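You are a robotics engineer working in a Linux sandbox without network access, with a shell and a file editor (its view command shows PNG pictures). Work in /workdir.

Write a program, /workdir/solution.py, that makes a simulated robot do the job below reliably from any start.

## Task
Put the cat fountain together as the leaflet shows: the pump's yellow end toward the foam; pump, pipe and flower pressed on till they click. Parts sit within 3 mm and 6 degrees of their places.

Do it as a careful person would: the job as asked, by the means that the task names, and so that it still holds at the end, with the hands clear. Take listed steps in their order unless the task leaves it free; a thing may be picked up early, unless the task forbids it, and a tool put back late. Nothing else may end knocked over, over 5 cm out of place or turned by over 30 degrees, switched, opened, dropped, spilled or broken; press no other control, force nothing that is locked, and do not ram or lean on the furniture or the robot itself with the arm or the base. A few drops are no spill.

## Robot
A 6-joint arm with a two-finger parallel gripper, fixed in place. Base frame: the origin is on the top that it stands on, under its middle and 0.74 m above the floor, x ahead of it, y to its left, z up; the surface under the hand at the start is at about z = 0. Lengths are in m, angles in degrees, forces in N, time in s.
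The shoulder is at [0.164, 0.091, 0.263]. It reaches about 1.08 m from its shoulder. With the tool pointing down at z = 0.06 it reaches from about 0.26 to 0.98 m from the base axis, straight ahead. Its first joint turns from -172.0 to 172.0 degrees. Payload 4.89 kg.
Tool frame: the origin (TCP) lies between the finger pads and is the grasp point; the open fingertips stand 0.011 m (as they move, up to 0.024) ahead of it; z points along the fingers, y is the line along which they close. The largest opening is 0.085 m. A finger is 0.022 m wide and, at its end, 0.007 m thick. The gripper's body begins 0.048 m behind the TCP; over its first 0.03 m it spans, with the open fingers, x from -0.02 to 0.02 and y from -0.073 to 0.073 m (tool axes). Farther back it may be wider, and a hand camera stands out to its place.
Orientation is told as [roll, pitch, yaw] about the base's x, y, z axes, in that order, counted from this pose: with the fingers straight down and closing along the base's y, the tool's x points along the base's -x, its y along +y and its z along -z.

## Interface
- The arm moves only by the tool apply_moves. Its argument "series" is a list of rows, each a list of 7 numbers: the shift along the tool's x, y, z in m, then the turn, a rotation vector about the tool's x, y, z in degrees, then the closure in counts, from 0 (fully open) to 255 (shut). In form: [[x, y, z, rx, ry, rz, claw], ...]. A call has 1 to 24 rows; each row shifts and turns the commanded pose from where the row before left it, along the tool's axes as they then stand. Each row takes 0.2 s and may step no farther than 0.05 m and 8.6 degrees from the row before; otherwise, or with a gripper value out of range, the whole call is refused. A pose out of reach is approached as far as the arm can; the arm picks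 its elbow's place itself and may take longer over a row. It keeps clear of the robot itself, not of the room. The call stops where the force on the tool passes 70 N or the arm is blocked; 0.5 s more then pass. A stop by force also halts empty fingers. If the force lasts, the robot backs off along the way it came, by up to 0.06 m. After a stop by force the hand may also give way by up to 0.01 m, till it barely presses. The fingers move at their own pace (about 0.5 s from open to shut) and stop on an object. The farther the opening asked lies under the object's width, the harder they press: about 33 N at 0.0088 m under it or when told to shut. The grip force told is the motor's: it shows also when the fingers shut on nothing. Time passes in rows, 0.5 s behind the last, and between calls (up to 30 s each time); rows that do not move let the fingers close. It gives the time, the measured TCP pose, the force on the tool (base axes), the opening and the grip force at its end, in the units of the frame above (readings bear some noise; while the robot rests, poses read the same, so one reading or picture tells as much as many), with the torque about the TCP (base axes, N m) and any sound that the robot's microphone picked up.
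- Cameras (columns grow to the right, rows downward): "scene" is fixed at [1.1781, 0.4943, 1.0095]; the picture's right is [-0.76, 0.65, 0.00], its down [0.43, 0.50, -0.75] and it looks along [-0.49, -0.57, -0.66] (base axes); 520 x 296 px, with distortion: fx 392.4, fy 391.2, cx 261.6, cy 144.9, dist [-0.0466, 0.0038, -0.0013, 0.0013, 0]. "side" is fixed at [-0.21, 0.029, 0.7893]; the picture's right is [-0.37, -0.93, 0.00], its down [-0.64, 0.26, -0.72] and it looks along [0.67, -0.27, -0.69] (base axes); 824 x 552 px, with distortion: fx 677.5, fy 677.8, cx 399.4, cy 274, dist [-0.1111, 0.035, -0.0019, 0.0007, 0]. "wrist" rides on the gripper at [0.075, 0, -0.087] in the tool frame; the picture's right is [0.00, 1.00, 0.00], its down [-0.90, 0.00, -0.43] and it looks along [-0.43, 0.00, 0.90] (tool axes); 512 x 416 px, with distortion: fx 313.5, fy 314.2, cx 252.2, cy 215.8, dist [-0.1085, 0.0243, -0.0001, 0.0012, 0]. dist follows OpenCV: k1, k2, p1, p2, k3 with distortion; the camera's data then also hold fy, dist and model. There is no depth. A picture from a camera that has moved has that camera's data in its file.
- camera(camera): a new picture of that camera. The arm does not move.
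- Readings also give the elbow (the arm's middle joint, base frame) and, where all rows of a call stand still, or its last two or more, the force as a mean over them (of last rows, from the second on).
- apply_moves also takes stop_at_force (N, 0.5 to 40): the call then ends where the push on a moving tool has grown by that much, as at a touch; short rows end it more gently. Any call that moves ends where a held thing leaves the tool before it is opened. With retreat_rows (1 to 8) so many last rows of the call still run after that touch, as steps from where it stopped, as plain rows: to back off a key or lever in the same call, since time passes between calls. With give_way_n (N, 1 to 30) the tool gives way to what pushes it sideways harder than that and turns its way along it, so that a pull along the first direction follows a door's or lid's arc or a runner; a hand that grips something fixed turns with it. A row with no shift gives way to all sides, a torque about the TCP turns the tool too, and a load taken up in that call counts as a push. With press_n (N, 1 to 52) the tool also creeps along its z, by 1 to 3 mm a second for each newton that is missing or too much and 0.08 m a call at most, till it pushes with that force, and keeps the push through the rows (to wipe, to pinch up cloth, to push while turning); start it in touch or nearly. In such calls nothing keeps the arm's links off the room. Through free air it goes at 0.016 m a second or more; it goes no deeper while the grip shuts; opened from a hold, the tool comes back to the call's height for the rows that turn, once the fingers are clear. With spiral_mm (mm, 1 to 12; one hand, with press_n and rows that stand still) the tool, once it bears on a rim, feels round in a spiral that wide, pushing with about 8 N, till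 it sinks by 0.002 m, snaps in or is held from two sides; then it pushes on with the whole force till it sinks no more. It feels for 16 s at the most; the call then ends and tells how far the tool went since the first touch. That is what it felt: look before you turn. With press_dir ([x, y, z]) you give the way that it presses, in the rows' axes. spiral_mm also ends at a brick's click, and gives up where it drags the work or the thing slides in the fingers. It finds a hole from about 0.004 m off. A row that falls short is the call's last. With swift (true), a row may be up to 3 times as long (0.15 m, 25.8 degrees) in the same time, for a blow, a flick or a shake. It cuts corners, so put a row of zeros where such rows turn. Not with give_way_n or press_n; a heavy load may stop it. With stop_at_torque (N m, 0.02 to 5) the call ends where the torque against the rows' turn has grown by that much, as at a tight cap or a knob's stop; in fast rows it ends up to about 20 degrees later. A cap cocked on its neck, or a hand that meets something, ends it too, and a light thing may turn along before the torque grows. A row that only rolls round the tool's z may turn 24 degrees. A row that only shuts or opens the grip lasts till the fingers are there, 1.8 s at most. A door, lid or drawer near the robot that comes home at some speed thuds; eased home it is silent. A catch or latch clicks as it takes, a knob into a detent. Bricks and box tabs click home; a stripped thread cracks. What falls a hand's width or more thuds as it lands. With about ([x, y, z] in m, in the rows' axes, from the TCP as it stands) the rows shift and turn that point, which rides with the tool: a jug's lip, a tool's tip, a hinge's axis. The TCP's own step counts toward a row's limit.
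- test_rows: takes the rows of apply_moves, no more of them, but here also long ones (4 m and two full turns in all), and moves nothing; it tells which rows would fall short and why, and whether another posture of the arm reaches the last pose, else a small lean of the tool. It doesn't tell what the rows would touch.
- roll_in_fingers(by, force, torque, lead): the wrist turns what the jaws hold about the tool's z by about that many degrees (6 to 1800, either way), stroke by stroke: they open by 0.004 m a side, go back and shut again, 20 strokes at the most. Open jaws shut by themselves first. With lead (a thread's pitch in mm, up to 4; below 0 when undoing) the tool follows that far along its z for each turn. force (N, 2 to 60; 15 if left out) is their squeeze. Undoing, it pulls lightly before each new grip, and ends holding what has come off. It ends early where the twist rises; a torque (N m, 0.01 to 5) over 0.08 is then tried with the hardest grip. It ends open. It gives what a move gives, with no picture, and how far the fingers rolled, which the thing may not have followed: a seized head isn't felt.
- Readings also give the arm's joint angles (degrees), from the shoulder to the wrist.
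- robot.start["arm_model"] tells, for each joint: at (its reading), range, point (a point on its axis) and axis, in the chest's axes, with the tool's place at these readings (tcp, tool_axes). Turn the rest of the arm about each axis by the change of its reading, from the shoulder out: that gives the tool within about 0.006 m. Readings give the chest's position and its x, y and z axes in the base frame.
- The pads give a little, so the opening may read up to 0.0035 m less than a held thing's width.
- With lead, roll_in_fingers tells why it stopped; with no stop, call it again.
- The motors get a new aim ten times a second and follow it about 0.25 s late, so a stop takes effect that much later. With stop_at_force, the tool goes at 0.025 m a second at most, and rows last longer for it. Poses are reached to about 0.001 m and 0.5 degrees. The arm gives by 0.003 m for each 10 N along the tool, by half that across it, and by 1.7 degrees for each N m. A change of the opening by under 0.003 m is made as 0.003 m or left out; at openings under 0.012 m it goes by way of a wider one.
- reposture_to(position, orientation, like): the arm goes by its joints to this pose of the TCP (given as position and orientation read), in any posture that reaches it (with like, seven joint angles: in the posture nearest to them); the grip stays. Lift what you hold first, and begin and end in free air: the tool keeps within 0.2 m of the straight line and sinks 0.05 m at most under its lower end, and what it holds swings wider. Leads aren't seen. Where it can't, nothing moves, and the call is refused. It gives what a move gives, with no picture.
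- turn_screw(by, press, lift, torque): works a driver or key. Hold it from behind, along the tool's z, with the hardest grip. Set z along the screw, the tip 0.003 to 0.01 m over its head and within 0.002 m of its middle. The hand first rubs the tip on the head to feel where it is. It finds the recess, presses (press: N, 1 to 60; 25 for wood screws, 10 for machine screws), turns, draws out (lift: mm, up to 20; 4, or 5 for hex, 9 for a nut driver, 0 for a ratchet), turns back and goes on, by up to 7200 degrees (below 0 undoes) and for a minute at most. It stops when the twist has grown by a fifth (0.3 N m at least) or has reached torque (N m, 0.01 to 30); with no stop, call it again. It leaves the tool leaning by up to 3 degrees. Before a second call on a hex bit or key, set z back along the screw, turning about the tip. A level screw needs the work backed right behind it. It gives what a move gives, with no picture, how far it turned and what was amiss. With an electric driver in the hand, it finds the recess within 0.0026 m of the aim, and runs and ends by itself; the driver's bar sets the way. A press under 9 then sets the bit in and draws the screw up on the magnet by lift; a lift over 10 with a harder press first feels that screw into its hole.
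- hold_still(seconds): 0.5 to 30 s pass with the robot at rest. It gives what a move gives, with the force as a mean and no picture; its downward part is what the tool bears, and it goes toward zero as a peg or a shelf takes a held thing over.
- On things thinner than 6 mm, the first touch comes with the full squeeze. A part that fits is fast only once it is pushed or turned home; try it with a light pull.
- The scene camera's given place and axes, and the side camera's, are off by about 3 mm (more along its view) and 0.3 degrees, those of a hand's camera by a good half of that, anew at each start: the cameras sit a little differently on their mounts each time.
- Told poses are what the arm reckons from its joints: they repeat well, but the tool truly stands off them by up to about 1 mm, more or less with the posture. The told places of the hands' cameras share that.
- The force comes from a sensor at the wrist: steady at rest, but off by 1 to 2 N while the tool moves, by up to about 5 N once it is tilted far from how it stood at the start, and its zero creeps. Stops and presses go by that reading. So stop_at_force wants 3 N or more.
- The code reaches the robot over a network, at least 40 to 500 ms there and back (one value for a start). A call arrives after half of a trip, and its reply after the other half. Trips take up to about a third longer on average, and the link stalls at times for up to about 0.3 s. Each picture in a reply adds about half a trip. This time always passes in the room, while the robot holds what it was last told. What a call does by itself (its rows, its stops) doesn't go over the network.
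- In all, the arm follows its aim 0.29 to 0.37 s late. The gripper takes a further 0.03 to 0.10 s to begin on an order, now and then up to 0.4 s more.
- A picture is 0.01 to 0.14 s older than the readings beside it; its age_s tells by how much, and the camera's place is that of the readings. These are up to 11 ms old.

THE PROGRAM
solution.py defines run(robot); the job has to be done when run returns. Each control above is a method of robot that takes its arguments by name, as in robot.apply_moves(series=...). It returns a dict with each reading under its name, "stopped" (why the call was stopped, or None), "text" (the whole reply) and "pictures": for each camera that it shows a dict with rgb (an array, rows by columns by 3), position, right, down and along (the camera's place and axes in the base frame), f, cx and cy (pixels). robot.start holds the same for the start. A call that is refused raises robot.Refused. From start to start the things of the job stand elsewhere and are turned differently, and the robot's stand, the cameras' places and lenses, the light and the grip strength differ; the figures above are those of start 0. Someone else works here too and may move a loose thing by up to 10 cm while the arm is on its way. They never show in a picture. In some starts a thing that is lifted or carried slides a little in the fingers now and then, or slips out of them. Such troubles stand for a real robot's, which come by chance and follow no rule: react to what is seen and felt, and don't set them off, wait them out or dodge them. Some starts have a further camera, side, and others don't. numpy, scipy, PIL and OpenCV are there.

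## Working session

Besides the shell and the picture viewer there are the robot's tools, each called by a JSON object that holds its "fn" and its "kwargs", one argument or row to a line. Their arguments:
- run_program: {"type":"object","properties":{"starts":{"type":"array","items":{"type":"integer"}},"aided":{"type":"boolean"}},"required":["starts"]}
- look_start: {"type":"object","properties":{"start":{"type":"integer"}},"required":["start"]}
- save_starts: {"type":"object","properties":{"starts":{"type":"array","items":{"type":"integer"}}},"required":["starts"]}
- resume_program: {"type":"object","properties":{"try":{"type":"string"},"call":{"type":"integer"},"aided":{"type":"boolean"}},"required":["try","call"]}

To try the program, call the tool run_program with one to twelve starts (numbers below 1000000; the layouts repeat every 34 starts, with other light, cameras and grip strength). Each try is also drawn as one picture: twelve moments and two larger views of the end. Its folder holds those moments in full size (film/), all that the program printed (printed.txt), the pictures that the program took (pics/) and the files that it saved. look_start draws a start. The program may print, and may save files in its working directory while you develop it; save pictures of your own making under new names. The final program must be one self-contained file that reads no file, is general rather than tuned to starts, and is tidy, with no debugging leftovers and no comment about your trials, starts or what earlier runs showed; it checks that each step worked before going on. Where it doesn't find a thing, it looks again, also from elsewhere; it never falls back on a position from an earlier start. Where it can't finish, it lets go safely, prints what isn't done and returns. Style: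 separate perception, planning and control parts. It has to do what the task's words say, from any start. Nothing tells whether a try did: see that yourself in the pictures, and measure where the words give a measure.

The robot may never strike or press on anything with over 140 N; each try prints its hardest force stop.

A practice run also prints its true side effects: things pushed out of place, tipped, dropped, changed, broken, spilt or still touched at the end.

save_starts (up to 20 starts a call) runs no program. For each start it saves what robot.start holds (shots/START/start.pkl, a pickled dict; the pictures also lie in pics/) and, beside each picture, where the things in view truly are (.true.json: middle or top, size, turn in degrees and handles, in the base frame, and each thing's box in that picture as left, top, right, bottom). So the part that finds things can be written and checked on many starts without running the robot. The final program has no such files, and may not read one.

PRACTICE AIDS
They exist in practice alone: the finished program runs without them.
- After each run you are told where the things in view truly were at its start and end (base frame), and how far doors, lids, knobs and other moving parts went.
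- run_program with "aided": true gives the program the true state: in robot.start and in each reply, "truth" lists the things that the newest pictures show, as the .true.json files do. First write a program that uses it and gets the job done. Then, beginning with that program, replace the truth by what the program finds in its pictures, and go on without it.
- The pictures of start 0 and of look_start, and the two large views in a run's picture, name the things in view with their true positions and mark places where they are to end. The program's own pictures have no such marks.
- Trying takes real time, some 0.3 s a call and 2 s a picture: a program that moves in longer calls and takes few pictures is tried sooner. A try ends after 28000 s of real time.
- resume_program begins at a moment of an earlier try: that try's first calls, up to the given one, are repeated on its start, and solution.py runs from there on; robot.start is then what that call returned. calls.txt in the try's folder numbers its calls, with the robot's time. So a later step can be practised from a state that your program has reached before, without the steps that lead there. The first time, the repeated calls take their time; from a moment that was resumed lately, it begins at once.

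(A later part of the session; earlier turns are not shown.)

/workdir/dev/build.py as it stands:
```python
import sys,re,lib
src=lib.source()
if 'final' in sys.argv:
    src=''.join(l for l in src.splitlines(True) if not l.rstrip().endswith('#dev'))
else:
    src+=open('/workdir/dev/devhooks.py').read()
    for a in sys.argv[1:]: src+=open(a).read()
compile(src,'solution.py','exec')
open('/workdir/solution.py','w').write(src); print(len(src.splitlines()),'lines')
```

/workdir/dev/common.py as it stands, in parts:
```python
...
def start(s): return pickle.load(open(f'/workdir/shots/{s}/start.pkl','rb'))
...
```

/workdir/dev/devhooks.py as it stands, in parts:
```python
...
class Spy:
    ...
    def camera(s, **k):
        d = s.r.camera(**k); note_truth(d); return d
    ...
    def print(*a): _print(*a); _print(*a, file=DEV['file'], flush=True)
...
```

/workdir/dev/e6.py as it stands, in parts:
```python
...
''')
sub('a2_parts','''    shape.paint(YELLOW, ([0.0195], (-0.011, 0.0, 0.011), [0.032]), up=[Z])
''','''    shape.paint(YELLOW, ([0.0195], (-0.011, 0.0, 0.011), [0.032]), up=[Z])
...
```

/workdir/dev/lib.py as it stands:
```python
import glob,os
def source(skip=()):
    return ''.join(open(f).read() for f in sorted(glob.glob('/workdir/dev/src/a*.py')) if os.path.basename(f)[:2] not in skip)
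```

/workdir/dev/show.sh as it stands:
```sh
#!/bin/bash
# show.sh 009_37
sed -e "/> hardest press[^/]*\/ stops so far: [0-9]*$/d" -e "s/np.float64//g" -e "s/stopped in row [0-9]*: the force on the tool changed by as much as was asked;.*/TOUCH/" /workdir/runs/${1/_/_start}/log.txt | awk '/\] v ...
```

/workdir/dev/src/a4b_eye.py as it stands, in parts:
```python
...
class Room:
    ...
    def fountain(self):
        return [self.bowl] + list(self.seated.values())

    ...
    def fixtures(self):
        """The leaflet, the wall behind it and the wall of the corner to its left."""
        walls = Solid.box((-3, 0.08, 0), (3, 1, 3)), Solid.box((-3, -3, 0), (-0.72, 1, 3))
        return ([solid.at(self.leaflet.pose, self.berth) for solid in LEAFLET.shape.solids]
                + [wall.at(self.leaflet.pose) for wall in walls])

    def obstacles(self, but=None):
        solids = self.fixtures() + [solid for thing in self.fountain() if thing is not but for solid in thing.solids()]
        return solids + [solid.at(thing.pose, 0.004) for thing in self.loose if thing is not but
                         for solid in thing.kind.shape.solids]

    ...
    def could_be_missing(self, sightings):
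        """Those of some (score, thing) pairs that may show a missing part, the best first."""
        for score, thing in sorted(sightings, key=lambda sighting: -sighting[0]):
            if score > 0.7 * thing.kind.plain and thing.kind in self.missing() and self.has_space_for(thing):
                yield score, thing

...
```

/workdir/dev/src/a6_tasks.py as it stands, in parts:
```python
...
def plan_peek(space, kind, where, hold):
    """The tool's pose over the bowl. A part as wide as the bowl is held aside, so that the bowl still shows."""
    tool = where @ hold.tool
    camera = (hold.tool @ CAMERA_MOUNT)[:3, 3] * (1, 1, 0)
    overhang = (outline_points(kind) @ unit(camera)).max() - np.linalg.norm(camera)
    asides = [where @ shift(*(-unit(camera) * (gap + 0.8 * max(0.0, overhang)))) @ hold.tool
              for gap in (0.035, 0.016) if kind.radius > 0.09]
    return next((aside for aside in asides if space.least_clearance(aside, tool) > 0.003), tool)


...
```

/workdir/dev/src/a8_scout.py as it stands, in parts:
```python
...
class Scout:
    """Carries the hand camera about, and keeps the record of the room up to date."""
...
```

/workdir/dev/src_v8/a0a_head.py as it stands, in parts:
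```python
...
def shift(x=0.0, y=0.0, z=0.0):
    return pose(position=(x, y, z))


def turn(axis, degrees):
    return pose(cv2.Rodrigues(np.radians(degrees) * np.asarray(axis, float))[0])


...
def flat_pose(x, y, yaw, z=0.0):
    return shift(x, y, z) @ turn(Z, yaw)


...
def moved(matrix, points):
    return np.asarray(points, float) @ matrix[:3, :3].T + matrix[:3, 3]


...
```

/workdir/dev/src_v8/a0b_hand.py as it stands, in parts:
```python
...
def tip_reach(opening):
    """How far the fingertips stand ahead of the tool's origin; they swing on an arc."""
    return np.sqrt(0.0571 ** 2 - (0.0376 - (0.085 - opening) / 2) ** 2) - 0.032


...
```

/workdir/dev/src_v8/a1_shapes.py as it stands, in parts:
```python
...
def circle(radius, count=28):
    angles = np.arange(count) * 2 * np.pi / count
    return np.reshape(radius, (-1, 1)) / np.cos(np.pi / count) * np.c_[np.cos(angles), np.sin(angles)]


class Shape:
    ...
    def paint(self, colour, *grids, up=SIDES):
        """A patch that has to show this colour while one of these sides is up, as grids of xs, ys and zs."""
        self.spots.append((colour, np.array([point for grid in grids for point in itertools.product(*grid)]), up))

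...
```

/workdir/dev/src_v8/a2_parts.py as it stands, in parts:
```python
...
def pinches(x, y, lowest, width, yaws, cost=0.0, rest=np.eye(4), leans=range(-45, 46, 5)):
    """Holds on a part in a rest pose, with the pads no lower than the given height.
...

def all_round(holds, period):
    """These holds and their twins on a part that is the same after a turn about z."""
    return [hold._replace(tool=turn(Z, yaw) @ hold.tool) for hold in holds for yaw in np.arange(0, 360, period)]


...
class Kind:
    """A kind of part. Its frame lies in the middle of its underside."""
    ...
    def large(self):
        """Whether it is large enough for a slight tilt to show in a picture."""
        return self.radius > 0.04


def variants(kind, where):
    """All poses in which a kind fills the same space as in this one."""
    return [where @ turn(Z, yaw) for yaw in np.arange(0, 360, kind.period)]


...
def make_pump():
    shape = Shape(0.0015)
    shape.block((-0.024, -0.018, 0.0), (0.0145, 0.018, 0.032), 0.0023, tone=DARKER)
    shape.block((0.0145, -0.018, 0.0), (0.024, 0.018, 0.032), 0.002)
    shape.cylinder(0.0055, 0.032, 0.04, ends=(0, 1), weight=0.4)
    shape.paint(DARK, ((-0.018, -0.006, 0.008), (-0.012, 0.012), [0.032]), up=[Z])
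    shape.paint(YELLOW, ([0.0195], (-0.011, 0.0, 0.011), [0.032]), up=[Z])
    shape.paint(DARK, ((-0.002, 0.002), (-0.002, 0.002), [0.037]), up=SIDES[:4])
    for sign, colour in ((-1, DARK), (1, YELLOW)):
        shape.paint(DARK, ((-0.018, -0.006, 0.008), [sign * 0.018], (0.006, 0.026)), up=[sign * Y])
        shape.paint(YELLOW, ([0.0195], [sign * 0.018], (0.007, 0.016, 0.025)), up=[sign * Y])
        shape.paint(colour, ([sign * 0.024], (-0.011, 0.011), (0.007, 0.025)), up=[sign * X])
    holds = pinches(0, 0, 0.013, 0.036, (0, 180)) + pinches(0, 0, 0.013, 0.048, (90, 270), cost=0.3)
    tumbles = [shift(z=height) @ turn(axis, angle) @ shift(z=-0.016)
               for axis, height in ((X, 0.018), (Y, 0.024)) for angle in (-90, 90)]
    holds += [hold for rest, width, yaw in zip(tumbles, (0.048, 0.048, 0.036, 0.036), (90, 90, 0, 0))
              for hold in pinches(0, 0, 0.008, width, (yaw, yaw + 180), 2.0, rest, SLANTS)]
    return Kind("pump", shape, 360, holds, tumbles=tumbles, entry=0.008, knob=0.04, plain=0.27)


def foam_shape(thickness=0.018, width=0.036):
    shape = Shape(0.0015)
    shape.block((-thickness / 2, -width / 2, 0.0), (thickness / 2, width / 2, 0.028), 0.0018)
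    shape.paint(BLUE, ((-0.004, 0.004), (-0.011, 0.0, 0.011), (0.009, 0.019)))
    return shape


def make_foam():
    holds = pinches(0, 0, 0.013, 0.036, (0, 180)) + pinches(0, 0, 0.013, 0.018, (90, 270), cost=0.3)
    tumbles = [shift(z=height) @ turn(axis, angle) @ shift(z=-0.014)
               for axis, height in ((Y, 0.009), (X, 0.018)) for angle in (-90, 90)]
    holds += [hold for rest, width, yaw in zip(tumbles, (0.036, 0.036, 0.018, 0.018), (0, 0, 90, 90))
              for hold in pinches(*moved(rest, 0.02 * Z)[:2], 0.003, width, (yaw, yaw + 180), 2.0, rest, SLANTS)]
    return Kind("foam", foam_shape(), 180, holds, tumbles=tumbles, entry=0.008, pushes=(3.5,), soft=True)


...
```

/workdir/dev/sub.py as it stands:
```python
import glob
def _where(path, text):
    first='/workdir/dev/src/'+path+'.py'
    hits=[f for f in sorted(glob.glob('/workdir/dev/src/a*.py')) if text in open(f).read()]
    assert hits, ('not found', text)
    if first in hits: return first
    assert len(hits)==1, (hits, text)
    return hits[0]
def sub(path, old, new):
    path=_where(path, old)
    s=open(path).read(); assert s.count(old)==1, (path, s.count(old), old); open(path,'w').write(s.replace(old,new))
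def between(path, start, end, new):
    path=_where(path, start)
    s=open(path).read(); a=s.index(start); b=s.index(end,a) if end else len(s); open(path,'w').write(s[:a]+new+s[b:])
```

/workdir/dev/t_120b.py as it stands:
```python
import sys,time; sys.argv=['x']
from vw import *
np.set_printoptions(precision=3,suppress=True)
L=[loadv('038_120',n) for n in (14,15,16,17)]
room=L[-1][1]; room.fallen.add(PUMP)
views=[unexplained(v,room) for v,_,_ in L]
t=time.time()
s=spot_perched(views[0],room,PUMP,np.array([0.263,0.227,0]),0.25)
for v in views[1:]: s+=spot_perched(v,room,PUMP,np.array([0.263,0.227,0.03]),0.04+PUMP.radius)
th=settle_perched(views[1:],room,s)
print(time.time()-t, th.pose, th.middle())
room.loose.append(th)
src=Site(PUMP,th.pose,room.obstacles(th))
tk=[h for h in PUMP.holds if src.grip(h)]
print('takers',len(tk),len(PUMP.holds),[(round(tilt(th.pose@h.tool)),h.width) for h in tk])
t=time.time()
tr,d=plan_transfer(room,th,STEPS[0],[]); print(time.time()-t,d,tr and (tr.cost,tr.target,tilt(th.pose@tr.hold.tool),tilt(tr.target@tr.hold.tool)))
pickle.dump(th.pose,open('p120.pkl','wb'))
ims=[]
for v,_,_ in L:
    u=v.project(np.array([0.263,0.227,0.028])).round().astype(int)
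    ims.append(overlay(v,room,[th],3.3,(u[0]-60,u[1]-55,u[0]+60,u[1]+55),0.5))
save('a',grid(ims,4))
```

```bash
cd /workdir/dev; cp -r src src_v9; python3 - <<'E'
from sub import *
sub('a2_parts','''    shape.paint(DARK, ((-0.018, -0.006, 0.008), (-0.012, 0.012), [0.032]), up=[Z])
    shape.paint(YELLOW, ([0.0195], (-0.011, 0.0, 0.011), [0.032]), up=[Z])
    shape.paint(DARK, ((-0.002, 0.002), (-0.002, 0.002), [0.037]), up=SIDES[:4])
    for sign, colour in ((-1, DARK), (1, YELLOW)):
''','''    shape.paint(DARK, ((-0.002, 0.002), (-0.002, 0.002), [0.037]), up=SIDES[:4])
    for sign, colour, face in ((-1, DARK, 0.0), (1, YELLOW, 0.032)):
        shape.paint(DARK, ((-0.018, -0.006, 0.008), (-0.012, 0.012), [face]), up=[sign * Z])
        shape.paint(YELLOW, ([0.0195], (-0.011, 0.0, 0.011), [face]), up=[sign * Z])
''')
sub('a2_parts','''    tumbles = [shift(z=height) @ turn(axis, angle) @ shift(z=-0.016)
               for axis, height in ((X, 0.018), (Y, 0.024)) for angle in (-90, 90)]
    holds += [hold for rest, width, yaw in zip(tumbles, (0.048, 0.048, 0.036, 0.036), (90, 90, 0, 0))
              for hold in pinches(0, 0, 0.008, width, (yaw, yaw + 180), 2.0, rest, SLANTS)]
    return Kind("pump", shape, 360, holds, tumbles=tumbles, entry=0.008, knob=0.04, plain=0.27)
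''','''    tumbles = [shift(z=height) @ turn(axis, angle) @ shift(z=-0.016)
               for axis, height in ((X, 0.018), (Y, 0.024)) for angle in (-90, 90)]
    holds += [hold for rest, width, yaw in zip(tumbles, (0.048, 0.048, 0.036, 0.036), (90, 90, 0, 0))
              for hold in pinches(0, 0, 0.008, width, (yaw, yaw + 180), 2.0, rest, SLANTS)]
    holds += fingertip_holds(0.016, 0.036, 0) + fingertip_holds(0.016, 0.048, 90)
    tumbles += [shift(z=height) @ turn(axis, sign * angle) @ shift(z=-0.016)  # upside down, propped on its nozzle
                for axis, angle, height in ((X, 151, 0.022), (Y, 159, 0.0228)) for sign in (-1, 1)]
    return Kind("pump", shape, 360, holds, tumbles=tumbles, entry=0.008, knob=0.04, plain=0.27)
''')
sub('a2_parts','''def all_round(holds, period):''','''def fingertip_holds(middle, width, yaw):
    """Holds from every side that reach only to a part's middle, for one that has fallen awkwardly."""
    return [Hold(flat_pose(0, 0, yaw + way, middle) @ turn(Y, lean) @ POINTING_DOWN @ shift(z=-tip_reach(width)),
                 width, 2.5) for way in (0, 180) for lean in range(0, 360, 15)]


def all_round(holds, period):''')
sub('a2_parts','''    return Kind("foam", foam_shape(), 180''','''    holds += fingertip_holds(0.014, 0.036, 0) + fingertip_holds(0.014, 0.018, 90)
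    return Kind("foam", foam_shape(), 180''')
sub('a4b_eye','''        solids = self.fixtures() + [solid for thing in self.fountain() if thing is not but for solid in thing.solids()]
        return solids + [solid.at(thing.pose, 0.004) for thing in self.loose if thing is not but
''','''        """The solids to keep clear of. Loose things get a margin, a slim one if a perched part is to be taken."""
        margin = 0.001 if but and but.perched else 0.004
        solids = self.fixtures() + [solid for thing in self.fountain() if thing is not but for solid in thing.solids()]
        return solids + [solid.at(thing.pose, margin) for thing in self.loose if thing is not but
''')
E
python3 t_120b.py | cut -c1-250; python3 - <<'E'
import lib; exec(lib.source())
for r in PUMP.tumbles:
    P=PUMP.shape; 
    c=np.array(list(itertools.product((-0.024+0.0023,0.024-0.002),(-0.018+0.0023,0.018-0.0023),(0.0023,0.032-0.0023))))
    n=np.c_[circle(0.0055),np.full(28,0.04)]
    print((moved(r,c)[:,2].min()-0.0023).round(4), moved(r,n)[:,2].min().round(4))
E
```

```text
[0] perched [(0.74, None, 41, 151), (0.5, None, 36, 124), (0.74, None, 10, 27), (0.34, None, 32, 93), (0.49, None, 35, 120)]
[0] perched [(0.65, None, 16, 29), (0.56, None, 48, 148), (0.52, None, 47, 149), (0.66, None, 45, 150), (0.4, None, 26, 89)]
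[0] perched [(0.76, None, 46, 149), (0.77, None, 48, 158), (0.7, None, 13, 23), (0.59, None, 42, 148), (0.45, None, 28, 96)]
[0] perched [(0.59, None, 42, 152), (0.49, None, 33, 93), (0.65, None, 13, 26), (0.46, None, 19, 70), (0.42, None, 35, 110)]
[0] examined [(0.61, None, 17, 28, 1), (0.6, None, 17, 28, 1), (0.6, None, 17, 28, 1), (0.6, None, 17, 28, 1), (0.6, None, 45, 152, 1)]
7.795529365539551 [[-0.835  0.475  0.277  0.261]
 [-0.55  -0.743 -0.382  0.231]
 [ 0.024 -0.471  0.882  0.017]
 [ 0.     0.     0.     1.   ]] [0.261 0.222 0.033]
takers 29 244 [(53, 0.036), (49, 0.036), (45, 0.036), (41, 0.036), (38, 0.036), (35, 0.036), (32, 0.036), (30, 0.036), (29, 0.036), (28, 0.036), (28, 0.036), (29, 0.036), (30, 0.036), (32, 0.036), (35, 0.036), (38, 0.036), (41, 0.036), (45, 0.036), (
1.0773138999938965 False (np.float64(0.4004640999047521), array([[-0.5  ,  0.866,  0.   ,  0.435],
       [-0.866, -0.5  ,  0.   ,  0.241],
       [ 0.   ,  0.   ,  1.   ,  0.   ],
       [ 0.   ,  0.   ,  0.   ,  1.   ]]), np.float64(28.154428189596707), np.float64(0.0))
0.0 0.0125
0.0 0.0125
0.0 0.0185
-0.0003 0.0185
0.0001 -0.0017
0.0001 -0.0017
-0.0001 -0.0016
-0.0002 -0.0016
```

View /workdir/dev/a.png

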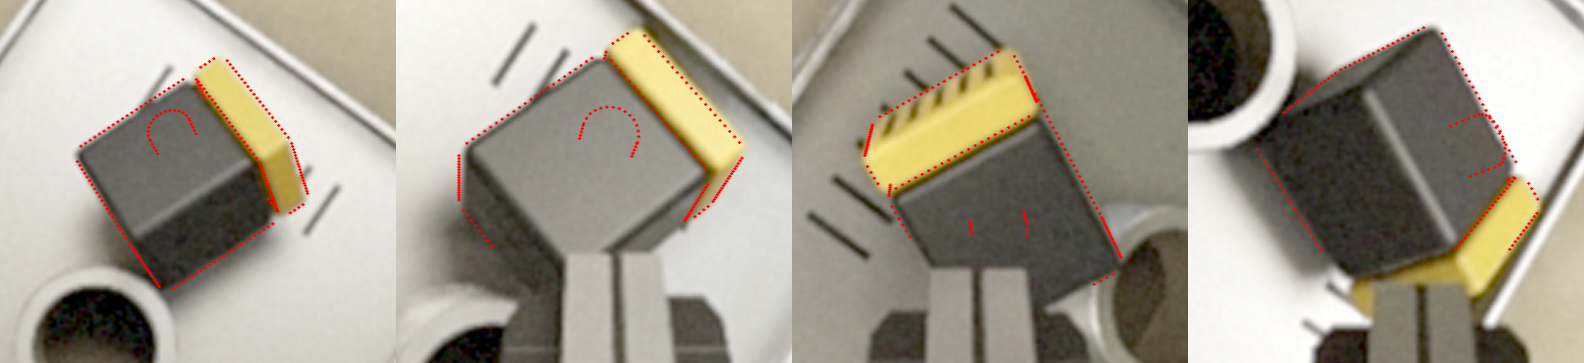

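```bash
cd /workdir/dev; python3 build.py; ./show.sh 038_128 | sed -n 1,40p | cut -c1-200
```

```text
2394 lines
[0] landmarks 0.61 0.65 None
v1 [7] bowl [0.85, 0.63, 0.61, 0.41] None
v2 [13] bowl [0.8, 0.63, 0.56, 0.47] None
v3 [22] bowl [0.81, 0.64, 0.53] None
v4 [26] bowl [0.79, 0.58, 0.53, 0.37] None
bowl: the bowl is not where it seemed to be
v5 [29] bowl [0.86, 0.62, 0.59, 0.43] None
v6 [36] bowl [0.85, 0.65, 0.6, 0.38] None
v7 [42] bowl [0.73, 0.6, 0.54, 0.4] None
v8 [46] bowl [0.82, 0.61, 0.58, 0.41] None
[46] mount [ 1.17 -1.01  1.02] [-0.03 -0.   -0.04] [(0.8149060566473189), (0.5984546243426271)] None
[46] cast 0.02 -0.01
v9 [51] spot [('filter', 0.89, None), ('foam', 0.87, None), ('dish', 0.31, None), ('pipe', 0.3, None), ('pipe', 0.26, None), ('holder', 0.53, None)]
[51] missing ['pump', 'pipe', 'holder', 'filter', 'dish', 'flower'] 0.13
v10 [60] leaflet [22.44  5.01 -0.83] 0.89 53
[60] spot [('filter', 0.83, None), ('filter', 0.78, None), ('dish', 0.33, None), ('pipe', 0.55, None), ('pipe', 0.25, None), ('pipe', 0.23, None), ('pipe', 0.22, None), ('pipe', 0.19, None), ('flower'
[60] missing ['pump', 'dish'] 0.13
v11 [69] spot [('foam', 0.84, None), ('dish', 0.72, None), ('dish', 0.47, None), ('pipe', 0.32, None), ('pipe', 0.23, None), ('pipe', 0.22, None), ('pipe', 0.18, None), ('pipe', 0.18, None), ('pump', 
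[69] missing [] 0.13
pump: there is no way to take the part there
v12 [78] leaflet [-0.09 -0.27  0.05] 0.87 76
[78] lying foam 0.71 None 2.18
[78] lying dish 0.76 None 1.11
[78] spot [('pump', 0.73, None)]
[78] missing [] 0.13
pump: there is no way to take the part there
v13 [83] leaflet [-0.15 -0.12  0.05] 0.86 99
[83] lying foam 0.71 None 0.2
[83] lying dish 0.76 None 0.2
[83] spot [('pump', 0.73, None)]
[83] missing [] 0.13
[83] PLAN pump True 0.75 15.0 15.0
v14 [89] lying pump 0.73 None 0.34
v15 [92] lying pump 0.66 None 0.57
[98] gripped 0.05 0.05 27.7
v16 [100] held pump fast [-0.71  0.19 -0.03] [ 0.01 -0.11  0.11] [0.68 0.68 0.68 0.67 0.68]
v17 [105] held pump fast [-0.62  0.07 -0.05] [ 0.03 -0.12  0.01] [0.72 0.73 0.71 0.71 0.74]
[105] fountain [-0.3  -0.3   0.01  0.07] 0.47 532 None
v18 [109] held pump fast [-0.56  0.06 -0.16] [ 0.04 -0.14 -0.  ] [0.52 0.53 0.52 0.52 0.54]
[109] fountain [ 0.27  0.1  -0.05 -0.11] 0.5 243 None
```

{"fn": "run_program", "kwargs": {
  "starts": [120]
}}

```text
start 120: the program ran to its end; ended at 393 s after 207 calls; force stops 0; side effects: none; picture: runs/039_start120/film.png
truly, at the start (base frame, m): fountain bowl middle [0.348, 0.028, 0.035], turned -146.0 degrees; foam strainer middle [0.138, 0.436, 0.014], turned -132.0 degrees; filter holder middle [0.421, -0.229, 0.015], turned -116.0 degrees; carbon filter middle [0.492, 0.143, 0.008], turned 174.0 degrees; carbon filter middle [0.566, 0.096, 0.008], turned -45.0 degrees; drinking dish middle [0.29, 0.272, 0.017], turned -125.0 degrees; fountain pump middle [0.102, 0.338, 0.02], turned 1.0 degrees; riser pipe middle [0.612, 0.012, 0.011], turned 100.0 degrees; flower spout middle [0.738, -0.108, 0.014], turned -102.0 degrees
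truly, at the end (base frame, m): fountain bowl middle [0.35, 0.029, 0.035], turned -146.0 degrees; foam strainer middle [0.318, 0.007, 0.02], turned -146.0 degrees; filter holder middle [0.351, 0.029, 0.063], turned -146.0 degrees; carbon filter middle [0.306, -0.003, 0.06], turned -146.0 degrees; carbon filter middle [0.396, 0.06, 0.06], turned -145.0 degrees; drinking dish middle [0.35, 0.03, 0.081], turned -145.0 degrees; fountain pump middle [0.35, 0.029, 0.026], turned -145.0 degrees; riser pipe middle [0.35, 0.029, 0.076], turned -126.0 degrees; flower spout middle [0.35, 0.029, 0.118], turned -85.0 degrees
The fountain is put together.
```

```bash
cd /workdir/dev; sed -n 28,50p /workdir/runs/038_start120/calls.txt | cut -c1-150; cat devhooks.py | cut -c1-220; cat src/a7_arm.py
```

```text
28 104.6 s apply_moves
29 104.9 s camera
30 106.3 s apply_moves
31 109.3 s apply_moves
32 109.7 s camera
33 111.4 s apply_moves
34 113.2 s apply_moves
35 115.5 s apply_moves
36 115.8 s camera
37 122.0 s apply_moves
38 122.2 s camera
39 127.6 s apply_moves
40 127.8 s camera
41 136.0 s apply_moves
42 137.6 s apply_moves
43 137.9 s camera
44 145.6 s apply_moves
45 145.9 s camera
46 154.3 s apply_moves
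47 154.6 s camera
48 161.2 s apply_moves
49 161.4 s camera
50 166.9 s apply_moves


# ---- dev hooks
import pickle, time
np.set_printoptions(suppress=True, precision=2, linewidth=200)
NAMES={'fountain bowl':'bowl','fountain pump':'pump','foam strainer':'foam','riser pipe':'pipe','filter holder':'holder','carbon filter':'filter','drinking dish':'dish','flower spout':'flower'}
DEV = dict(truth={}, n=0, t=0.0)
def log(*a):
    _print(f"[{DEV['t']:.0f}]", *[round(float(x), 2) if isinstance(x, (float, np.floating)) else x for x in a], flush=True, file=DEV.get('file'))
import builtins; _print = builtins.print
def note_truth(reply):
    T = reply.get('truth') or []
    T = T.get('things', []) if isinstance(T, dict) else T
    for t in T:
        if t.get('name') in NAMES:
            L = DEV['truth'].setdefault(NAMES[t['name']], [])
            L.insert(0, t); del L[(6 if t['name'] == 'carbon filter' else 1):]
def log_reply(arm, reply):
    DEV['t'] = reply.get('time_s', 0.0); note_truth(reply)
    known = ('time_s', 'position', 'orientation', 'contact_force', 'ft_torque', 'grip_width', 'finger_force', 'joint', 'elbow', 'chest', 'mean force', 'truth')
    extra = [l for l in reply.get('text', '').split('\n') if l.strip() and not l.startswith(known)]
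    if extra and DEV['t']: log('   >', ' / '.join(extra)[:420].replace("the commanded pose now lies on the row's line, as far along as the tool got", ''))
def off_truth(kind, where):
    L = DEV['truth'].get(kind.name)
    if not L: return None
    c = moved(where, (0, 0, {'pipe': .0375}.get(kind.name, 0.0)))
    t = min(L, key=lambda t: np.linalg.norm(c[:2] - t['centre'][:2]))
    yaw = heading(where[:2, 2] if abs(where[2, 2]) < .5 else where[:2, 0])
    return '%.1f,%.1f,%.0f' % (*((c[:2] - t['centre'][:2]) * 1e3), wrap(yaw - t['yaw'], 360 if abs(where[2, 2]) < .5 else kind.period))
def log_view(job, picture, view):
    import sys; o = int(sys._getframe(2).f_code.co_name == "shoot"); label = sys._getframe(2 + o).f_code.co_name + "<" + sys._getframe(3 + o).f_code.co_name
    DEV['n'] += 1; r = job.room or Room(Thing(BOWL, shift(9)), Thing(LEAFLET, shift(9)))
    pickle.dump(dict(picture={k: v for k, v in picture.items() if k != 'rgb'}, png=cv2.imencode('.png', picture['rgb'])[1], tool=view.tool, opening=view.opening, camera=view.camera, cast=view.cast, label=label,
        bowl=r.bowl.pose, leaflet=r.leaflet.pose, loose=[(t.kind.name, t.pose) for t in r.loose], seated=[(n, t.kind.name, t.pose) for n, t in r.seated.items()],
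        held=r.held and (r.held.kind.name, r.held.pose), hold=r.hold and tuple(r.hold), truth={k: list(v) for k, v in DEV['truth'].items()}), open('v%03d.pkl' % DEV['n'], 'wb'))
    log('view', DEV['n'], label)
class Spy:
    def __init__(s, robot): s.r = robot
    def __getattr__(s, name): return getattr(s.r, name)
    def camera(s, **k):
        d = s.r.camera(**k); note_truth(d); return d
_run = run
def run(robot):
    global print
    DEV['file'] = open('log.txt', 'w')
    def print(*a): _print(*a); _print(*a, file=DEV['file'], flush=True)
    _run(Spy(robot))
# ======================================================================================
# Control: the arm
# ======================================================================================

class Setback(Exception):
    """Something went wrong in a way that looking again may mend."""


class Blocked(Setback):
    """The hand does not get where it should, so it had better come another way."""


class Arm:
    """Moves the hand. Rows build on the commanded pose, so that is tracked here as the aim."""

    def __init__(self, robot):
        self.robot, self.claw = robot, 0
        self.clicks = self.pops = 0
        self._read(robot.start)
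        self.aim = self.tool

    def _read(self, reply):
        rotation = Rotation.from_euler("xyz", reply["orientation"], degrees=True).as_matrix()
        self.tool = pose(rotation, reply["position"]) @ POINTING_DOWN
        self.opening, self.force = reply["grip_width"], np.array(reply["contact_force"])
        self.grip_force = reply["finger_force"]  #dev
        self.stopped = reply.get("stopped")
        self.clicks += bool(re.search("heard:.*(snap|click)", reply.get("text", "")))
        self.pops += bool(re.search("heard:.*pop", reply.get("text", "")))
        log_reply(self, reply)  #dev

    def _send(self, tools, **options):
        steps = [inverse(a) @ b for a, b in zip([self.aim] + tools, tools)]
        rows = [[*map(float, step[:3, 3]), *map(float, rotation_vector(step)), self.claw] for step in steps]
        self._read(self.robot.apply_moves(series=rows, **options))
        self.aim = self.tool if self.stopped else tools[-1]

    def follow(self, tools):
        """Goes through free air, a row for each pose, and comes to rest."""
        tools = tools + tools[-1:]
        for first in range(0, len(tools), 24):
            self._send(tools[first:first + 24])
            if self.stopped or distance(self.aim, self.tool) > 0.008:
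                self.aim = self.tool
                if "left the tool" in (self.stopped or ""):
                    raise Setback("the part has slipped on the way")
                raise Blocked(f"the arm stopped on its way ({self.stopped or 'it falls short'})")
        astray = distance(self.aim, self.tool) > 0.002 or turn_between(self.aim, self.tool) > 1
        self.aim = between(self.aim, self.tool, 1.0 if astray else 0.3)

    def move(self, goal, length=0.02):
        self.follow(straight(self.aim, goal, length))

    def feel(self, goal, force=4.0, length=0.003):
        """Goes straight toward the goal until it touches something; tells whether it did."""
        start = self.aim
        way = goal[:3, 3] - start[:3, 3]
        self._send(straight(start, goal, max(length, np.linalg.norm(way) / 23)), stop_at_force=force)
        if self.stopped and "row's line" in self.stopped:
            self.aim = between(start, goal, (self.tool[:3, 3] - start[:3, 3]) @ way / (way @ way))
        if not self.stopped and distance(self.aim, self.tool) > 0.005:
            self.aim = self.tool
        return bool(self.stopped)

    def press_till_click(self, force, depth):
        """Pushes down step by step, up to this force and depth, and eases off.

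        It ends at the first click, unless a joint has popped open that may need a click of its own.
        """
        start, clicks, top, rest = self.aim, self.clicks, self.tool[2, 3], self.force[2]
        for _ in range(12):
            self._send([raised(self.aim, -0.001), raised(self.aim, -0.002)])
            log("push", self.force, (top - self.tool[2, 3]) * 1e3)  #dev
            done = self.clicks > clicks and not self.pops
            sunk = top - self.tool[2, 3] > depth + 0.002 * self.pops
            if done or sunk or self.stopped or self.force[2] - rest > force:
                break
        self._send(straight(self.aim, self.tool if self.stopped else raised(start, self.tool[2, 3] - top), 0.004))

    def set_opening(self, opening, wait=True):
        self.claw = int(np.clip(round(255 * (1 - opening / WIDEST)), 0, 255))
        if wait:
            self.wait()

    def wait(self):
        self._send([self.aim])

    def asked_opening(self):
        return WIDEST * (1 - self.claw / 255)
```

```bash
cd /workdir/dev; cat > resume.py <<'E'


# ---- resume shim
_run3 = run
def run(robot):
    class R:
        def __getattr__(s, n): return getattr(robot, n)
    r = R(); r.start = dict(robot.start); pics = {}
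    for c in ('scene', 'side', 'wrist'):
        try: pics[c] = robot.camera(camera=c)['pictures'][c]
        except Exception as e: print(c, e)
    r.start['pictures'] = pics
    _run3(r)
_assemble = Job.assemble
_find_room = Scout.find_room
def find_room(self):
    _find_room(self); self.room.fallen.update(FALLEN)
Scout.find_room = find_room
FALLEN = [PUMP]
E
python3 build.py resume.py
```

```text
2413 lines
```

{"fn": "resume_program", "kwargs": {
  "try": "038_start120",
  "call": 35
}}

```text
start 120: the program ran to its end; ended at 700 s after 156 calls; force stops 0; side effects: none; picture: runs/040_start120/film.png
truly, at the start (base frame, m): fountain bowl middle [0.348, 0.028, 0.035], turned -146.0 degrees; foam strainer middle [0.138, 0.436, 0.014], turned -132.0 degrees; filter holder middle [0.421, -0.229, 0.015], turned -116.0 degrees; carbon filter middle [0.492, 0.143, 0.008], turned 174.0 degrees; carbon filter middle [0.566, 0.096, 0.008], turned -45.0 degrees; drinking dish middle [0.29, 0.272, 0.017], turned -125.0 degrees; fountain pump middle [0.102, 0.338, 0.02], turned 1.0 degrees; riser pipe middle [0.612, 0.012, 0.011], turned 100.0 degrees; flower spout middle [0.738, -0.108, 0.014], turned -102.0 degrees
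truly, at the end (base frame, m): fountain bowl middle [0.348, 0.028, 0.035], turned -146.0 degrees; foam strainer middle [0.138, 0.436, 0.014], turned -132.0 degrees; filter holder middle [0.421, -0.229, 0.015], turned -116.0 degrees; carbon filter middle [0.492, 0.143, 0.008], turned 174.0 degrees; carbon filter middle [0.566, 0.096, 0.008], turned -45.0 degrees; drinking dish middle [0.317, 0.239, 0.017], turned -128.0 degrees; fountain pump middle [0.289, 0.196, 0.028], turned -150.0 degrees; riser pipe middle [0.612, 0.012, 0.011], turned 100.0 degrees; flower spout middle [0.738, -0.108, 0.014], turned -102.0 degrees; ribbed drying mat middle [0.064, 0.53, 0.003], turned -44.0 degrees; leaflet middle [0.653, 0.309, 0.133], turned -44.0 degrees
pump: the fingers met something
pump: the fingers met something
pump: the fingers met something
pump: the part has been moved
pump: the part has been moved
pump: the fingers met something
pump: the part has been moved
pump: the part has been moved
pump: the fingers met something
pump: the fingers met something
pump: the fingers met something
pump: the part has been moved
Stopped: gave up on the pump
Not done: pump, foam, pipe, filter holder, first filter, second filter, dish, flower
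```

```bash
cd /workdir/dev; ./show.sh 040_120 | cut -c1-230 | grep -v "spot\|missing\|leaflet" | sed -n 1,90p
```

```text
[116] landmarks 0.63 0.52 None
v1 [124] bowl [0.66, 0.51, 0.46] None
v2 [130] bowl [0.77, 0.59, 0.53, 0.41] None
v3 [136] bowl [0.64, 0.47, 0.4] None
v4 [142] bowl [0.74, 0.62, 0.51, 0.41] None
[142] mount [-2.    0.36 -0.88] [0.04 0.12 0.08] [(0.7256941260093932), (0.5349855090378869)] None
[142] cast 0.02 -0.08
[493] PLAN pump False 3.22 45.99 15.0
v37 [508] lying pump 0.49 None 8.54
v38 [513] lying pump 0.39 None 1.88
[518]    > TOUCH
pump: the fingers met something
[520] PLAN pump False 3.27 26.01 35.0
v39 [523] lying pump 0.54 None 0.88
v40 [527] lying pump 0.42 None 2.3
[533]    > TOUCH
pump: the fingers met something
[536] PLAN pump False 3.35 26.01 35.0
v41 [545] lying pump 0.44 None 2.51
v42 [550] lying pump 0.3 None 4.49
v43 [554] lying pump 0.28 None 0.14
[560]    > TOUCH
pump: the fingers met something
[563] PLAN pump False 3.35 46.02 15.0
v44 [567] lying pump 0.37 None 18.58
pump: the part has been moved
[567] PLAN pump False 5.36 1.0 60.0
v45 [578] lying pump 0.6 None 19.18
pump: the part has been moved
[578] PLAN pump False 3.84 60.99 0.0
v46 [587] lying pump 0.46 None 0.12
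v47 [592] lying pump 0.3 None 4.32
v48 [596] lying pump 0.3 None 1.22
[602]    > TOUCH
pump: the fingers met something
[603] PLAN pump False 4.65 5.99 55.0
v49 [612] lying pump 0.52 None 23.05
pump: the part has been moved
[612] PLAN pump False 3.33 45.99 15.0
v50 [624] lying pump 0.48 None 15.9
pump: the part has been moved
[624] PLAN pump False 3.22 46.01 15.0
v51 [631] lying pump 0.48 None 1.23
v52 [635] lying pump 0.39 None 1.35
[641]    > TOUCH
pump: the fingers met something
[643] PLAN pump False 3.79 31.01 30.0
v53 [647] lying pump 0.52 None 4.37
v54 [651] lying pump 0.45 None 2.8
v55 [655] lying pump 0.44 None 0.14
[662]    > TOUCH
pump: the fingers met something
[663] PLAN pump False 3.68 46.01 15.0
v56 [672] lying pump 0.35 None 1.89
v57 [677] lying pump 0.25 None 3.26
v58 [681] lying pump 0.29 None 8.18
v59 [685] lying pump 0.28 None 2.35
[690]    > TOUCH
pump: the fingers met something
[692] PLAN pump False 3.7 46.01 15.0
v60 [695] lying pump 0.34 None 8.76
pump: the part has been moved
Stopped: gave up on the pump
Not done: pump, foam, pipe, filter holder, first filter, second filter, dish, flower
```

```bash
cd /workdir/dev; ./show.sh 040_120 | cut -c1-200 | sed -e "s/, None//g" | sed -n 8,26p;  ./show.sh 040_120 | cut -c1-200 | sed -e "s/, None//g" | grep -B8 "493. PLAN"; python3 vw.py 040_120 1.0 37 38 39 40 45 46
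```

```text
v5 [147] leaflet [  3.5  -15.67  -1.17] 0.76 65
[147] spot [('filter', 0.74), ('filter', 0.65), ('dish', 0.28), ('pipe', 0.29), ('pipe', 0.23), ('pump', 0.59), ('pump', 0.47), ('pump', 0.4), ('pump', 
[147] missing ['pump', 'foam', 'pipe', 'holder', 'dish', 'flower'] 0.13
v6 [158] spot [('filter', 0.28), ('dish', 0.3), ('dish', 0.3), ('pipe', 0.31), ('pipe', 0.29), ('pipe', 0.29), ('pipe', 0.23), ('pipe', 0.22), ('flower'
[158] missing ['pump', 'foam', 'pipe', 'dish'] 0.13
v7 [173] spot [('dish', 0.54), ('dish', 0.33), ('pump', 0.31), ('pump', 0.25), ('pump', 0.23), ('pump', 0.22), ('pump', 0.21), ('foam', 0.82)]
[173] missing ['pump', 'pipe'] 0.13
v8 [186] leaflet [ 2.74 -2.43 -0.62] 0.73 125
[186] spot [('filter', 0.78), ('pipe', 0.45), ('pipe', 0.31), ('flower', 0.78), ('pump', 0.24)]
[186] missing ['pump'] 0.13
v9 [199] spot [('filter', 0.73), ('filter', 0.66), ('dish', 0.4), ('pipe', 0.27), ('pipe', 0.22), ('pipe', 0.18), ('pipe', 0.18), ('pump', 0.73), ('pump
[199] missing ['dish'] 0.13
v10 [212] leaflet [ 0.18 -1.54  0.07] 0.65 237
[212] spot [('filter', 0.59), ('dish', 0.45), ('pipe', 0.18), ('pump', 0.61), ('pump', 0.43), ('pump', 0.41), ('pump', 0.37), ('pump', 0.3), ('pump', 0.
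[212] missing ['dish'] 0.13
v11 [225] leaflet [ 0.19 -0.67 -0.02] 0.56 387
[225] spot [('filter', 0.71), ('filter', 0.7), ('pipe', 0.2), ('pump', 0.43), ('pump', 0.35), ('pump', 0.31)]
[225] missing ['dish'] 0.13
v12 [240] spot [('filter', 0.83), ('filter', 0.79), ('dish', 0.28), ('pipe', 0.38), ('pipe', 0.3), ('pipe', 0.22), ('pipe', 0.21), ('pump', 0.5), ('pump
[465] missing ['dish'] 0.13
v34 [478] spot [('filter', 0.78), ('filter', 0.36), ('pump', 0.28), ('pump', 0.27), ('pump', 0.22)]
[478] missing ['dish'] 0.13
v35 [486] spot []
[486] missing ['dish'] 0.13
v36 [493] spot [('pipe', 0.18), ('pump', 0.26)]
[493] missing ['dish'] 0.13
[493] missing ['dish'] 0.0
[493] PLAN pump False 3.22 45.99 15.0
```

View /workdir/dev/a.png

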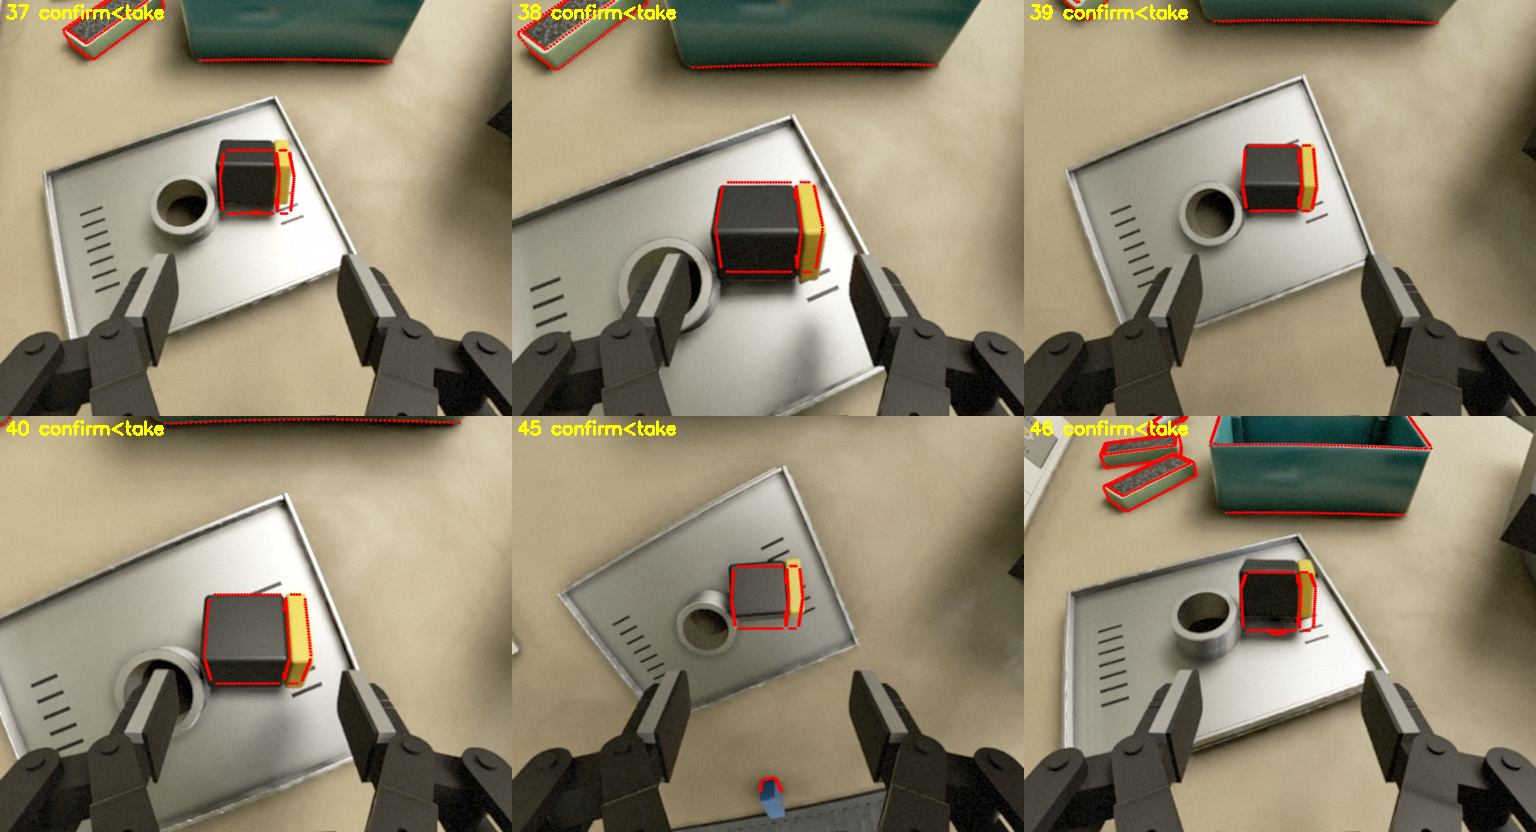

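```bash
cd /workdir/dev; python3 - <<'E'
from sub import *
sub('a4b_eye','''        """Those of some (score, thing) pairs that may show a missing part, the best first."""
        for score, thing in sorted(sightings, key=lambda sighting: -sighting[0]):
''','''        """Those of some (score, thing) pairs that may show a missing part: trays first, as others may lie on them."""
        for score, thing in sorted(sightings, key=lambda sighting: (not sighting[1].kind.tray, -sighting[0])):
''')
sub('a2_parts','''        return self.radius > 0.04
''','''        return self.radius > 0.04

    @property
    def tray(self):
        """Whether it is as wide as the bowl."""
        return self.radius > 0.09
''')
E
grep -n "0\.09\b" src/*; sed -i 's/kind\.radius > 0\.09/kind.tray/' src/a4b_eye.py src/a6_tasks.py; grep -n "\.tray" src/*; python3 build.py resume.py
```

```text
src/a2_parts.py:77:        return self.radius > 0.09
src/a3_fit.py:33:    usual = [np.median(channel[table]) for channel in (red, blue, light)] if table.mean() > 0.05 else (0.09, -0.24, 5.0)
src/a4b_eye.py:191:    if kind.radius > 0.09 or "filter holder" in room.seated:
src/a5_plan.py:165:    vias = [raised(tool, height) for height in (0.04, 0.09, 0.15)] + [tool @ shift(z=-back) for back in (0.05, 0.12)]
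src/a6_tasks.py:197:              for gap in (0.035, 0.016) if kind.radius > 0.09]
src/a4b_eye.py:105:        for score, thing in sorted(sightings, key=lambda sighting: (not sighting[1].kind.tray, -sighting[0])):
src/a4b_eye.py:191:    if kind.tray or "filter holder" in room.seated:
src/a6_tasks.py:197:              for gap in (0.035, 0.016) if kind.tray]
2418 lines
```

{"fn": "resume_program", "kwargs": {
  "try": "038_start120",
  "call": 35
}}

```text
start 120: the program ran to its end; ended at 831 s after 206 calls; force stops 0; side effects: none; picture: runs/041_start120/film.png
truly, at the start (base frame, m): fountain bowl middle [0.348, 0.028, 0.035], turned -146.0 degrees; foam strainer middle [0.138, 0.436, 0.014], turned -132.0 degrees; filter holder middle [0.421, -0.229, 0.015], turned -116.0 degrees; carbon filter middle [0.492, 0.143, 0.008], turned 174.0 degrees; carbon filter middle [0.566, 0.096, 0.008], turned -45.0 degrees; drinking dish middle [0.29, 0.272, 0.017], turned -125.0 degrees; fountain pump middle [0.102, 0.338, 0.02], turned 1.0 degrees; riser pipe middle [0.612, 0.012, 0.011], turned 100.0 degrees; flower spout middle [0.738, -0.108, 0.014], turned -102.0 degrees
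truly, at the end (base frame, m): fountain bowl middle [0.349, 0.028, 0.035], turned -146.0 degrees; foam strainer middle [0.138, 0.436, 0.014], turned -132.0 degrees; filter holder middle [0.421, -0.229, 0.015], turned -116.0 degrees; carbon filter middle [0.492, 0.143, 0.008], turned 174.0 degrees; carbon filter middle [0.566, 0.096, 0.008], turned -45.0 degrees; drinking dish middle [0.29, 0.271, 0.017], turned -125.0 degrees; fountain pump middle [0.586, -0.109, 0.02], turned -1.0 degrees; riser pipe middle [0.612, 0.012, 0.011], turned 100.0 degrees; flower spout middle [0.738, -0.108, 0.014], turned -102.0 degrees; long oak board middle [0.841, -0.247, 0.008], turned -46.0 degrees; leaflet middle [0.653, 0.309, 0.133], turned -44.0 degrees
pump: the part has been moved
pump: the part has been moved
pump: the part has been moved
pump: the part has been moved
pump: the part has been moved
pump: the part has been moved
pump: the part has been moved
pump: the part has been moved
pump: the part has been moved
pump: the part has been moved
pump: the part has not clicked
pump: the part has been moved
Stopped: gave up on the pump
Not done: pump, foam, pipe, filter holder, first filter, second filter, dish, flower
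```

```bash
cd /workdir/dev; ./show.sh 041_120 | cut -c1-200 | sed -e "s/, None//g" | grep -v "spot\|missing\|leaflet\|TOUCH" | sed -n 8,130p
```

```text
v42 [568] lying dish 0.33 None 1.66
[568] lying filter 0.69 None 0.8
[568] lying foam 0.8 None 3.34
[568] fountain [ 0.28 -0.25  0.03 -0.14] 0.71 563 None
[568] perched [(0.64, 42, 150), (0.53, 32, 126), (0.51, 43, 168), (0.59, 17, 28), (0.47, 30, 107)]
v43 [579] lying dish 0.52 None 0.62
[579] lying foam 0.81 None 1.7
[579] perched [(0.56, 44, 154), (0.59, 7, 30), (0.56, 44, 157), (0.53, 27, 105), (0.51, 35, 102)]
v44 [587] lying dish 0.61 None 0.75
[587] perched [(0.71, 43, 151), (0.68, 15, 28), (0.41, 22, 80), (0.42, 39, 123), (0.38, 21, 69)]
v45 [593] lying dish 0.46 None 0.92
[593] lying filter 0.54 None 3.35
[593] lying filter 0.48 None 2.92
[593] lying flower 0.41 None 11.75
[593] lying pipe 0.52 None 3.03
[593] fountain [-1.47 -0.12 -0.   -0.07] 0.62 222 None
[593] perched [(0.66, 44, 149), (0.46, 41, 132), (0.47, 44, 167), (0.49, 10, 4), (0.48, 32, 108)]
[593] examined [(0.61, 17, 29, 1), (0.6, 17, 29, 1), (0.6, 17, 29, 1), (0.58, 45, 150, 1), (0.58, 45, 150, 1)]
[593] PLAN pump False 0.67 29.16 0.0
v46 [610] lying perched 0.62 None
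v47 [612] lying perched 0.65 None
[618] gripped 0.04 0.04 32.0
v48 [620] held pump fast [-0.46  0.25 -0.23] [-0.   -0.18  0.07] [0.7  0.71 0.71 0.73 0.72]
v49 [624] held pump fast [-0.5   0.18 -0.15] [ 0.   -0.27  0.04] [0.68 0.69 0.68 0.7  0.69]
[631] PLAN pump True 0.04 5.0 5.0
v50 [632] lying pump 0.48 None 3.49
v51 [637] lying pump 0.41 None 37.73
pump: the part has been moved
[641] PLAN pump False 6.2 36.04 60.0
v52 [647] lying pump 0.39 None 4.27
pump: the part has been moved
[651] PLAN pump False 3.54 26.01 35.0
v53 [654] lying pump 0.57 None 30.76
pump: the part has been moved
[654] PLAN pump False 2.79 60.0 30.0
v54 [665] lying pump 0.52 None 1.17
v55 [670] lying pump 0.41 None 22.71
pump: the part has been moved
[670] PLAN pump True 0.22 5.0 5.0
v56 [677] lying pump 0.56 None 38.67
pump: the part has been moved
[677] PLAN pump False 5.9 62.17 30.0
v57 [685] lying pump 0.55 None 39.25
pump: the part has been moved
[690] PLAN pump True 0.35 5.01 5.0
v58 [693] lying pump 0.62 None 36.4
pump: the part has been moved
[693] PLAN pump False 3.54 46.0 15.0
v59 [699] lying pump 0.55 None 5.27
v60 [704] lying pump 0.37 None 13.09
pump: the part has been moved
[704] PLAN pump False 3.27 26.0 35.0
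v61 [711] lying pump 0.57 None 8.4
pump: the part has been moved
[711] PLAN pump False 3.64 26.0 35.0
v62 [718] lying pump 0.57 None 36.17
pump: the part has been moved
[718] PLAN pump True 0.5 20.03 20.0
v63 [725] lying pump 0.55 None 1.37
v64 [729] lying pump 0.4 None 3.52
v65 [733] lying pump 0.51 None 0.57
[741] gripped 0.04 0.04 31.9
v66 [743] held pump slid-swung [-0.67  0.06 -0.14] [ -0.01 -11.35   0.1 ] [0.42 0.6  0.42 0.53 0.62]
v67 [748] held pump fast [-0.03  0.01 -0.1 ] [-0.   -0.2   0.08] [0.58 0.59 0.6  0.62 0.42]
[748] fountain [ 0.98  0.05 -0.22  0.29] 0.72 185 None
v68 [752] held pump fast [-0.02  0.08 -0.03] [ 0.   -0.15  0.  ] [0.5  0.5  0.49 0.5  0.34]
[752] fountain [-0.35  0.14  0.12  0.3 ] 0.71 225 None
[756] touch pump [ 0.18 -0.03 -0.18] [ 0.01 -0.02 -0.24] [-0.4 -0.3  1.2] True
v69 [761] fountain [ 0.1   0.04 -0.06  0.33] 0.64 441 None
[761] CHECK pump [ 0.58 -0.39  0.  ] [ 0.    0.   -0.65] 0.5 [-0.2  -0.46  0.49] [-0.08  1.61 -0.7 ] 0.51 False
[770] top 4.01
[771] push [-1.9  0.5  8.1] 0.0
[772] push [-3.1  1.2 14.2] 0.3
[774] push [-3.9  1.6 18.2] 0.5
[775] push [-6.3  0.  25.3] 0.7
[776] push [-7.3  2.5 32.8] 0.9
[778] push [-9.4  3.3 39.1] 1.3
[779] push [-11.1   3.3  43.3] 1.7
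[780] push [-12.6   3.8  51.2] 1.8
v70 [787] fountain [ 0.28  0.36  0.14 -0.05] 0.6 523 None
pump: the part has not clicked
[787] PLAN pump False 0.27 5.0 5.0
v71 [796] lying perched 0.51 None
v72 [798] lying perched 0.45 None
v73 [800] lying perched 0.5 None
[807] gripped 0.04 0.04 31.0
v74 [811] held pump slid-free [-0.42  0.29 -1.01] [  0.8  -14.89  -0.81] [0.26 0.44 0.27 0.34 0.54]
v75 [818] held pump fast [ 0.15 -0.04  0.2 ] [-0.01 -0.16  0.06] [0.52 0.57 0.52 0.55 0.62]
[824] PLAN pump True 0.3 5.0 5.0
v76 [826] lying pump 0.51 None 37.75
pump: the part has been moved
Stopped: gave up on the pump
Not done: pump, foam, pipe, filter holder, first filter, second filter, dish, flower
```

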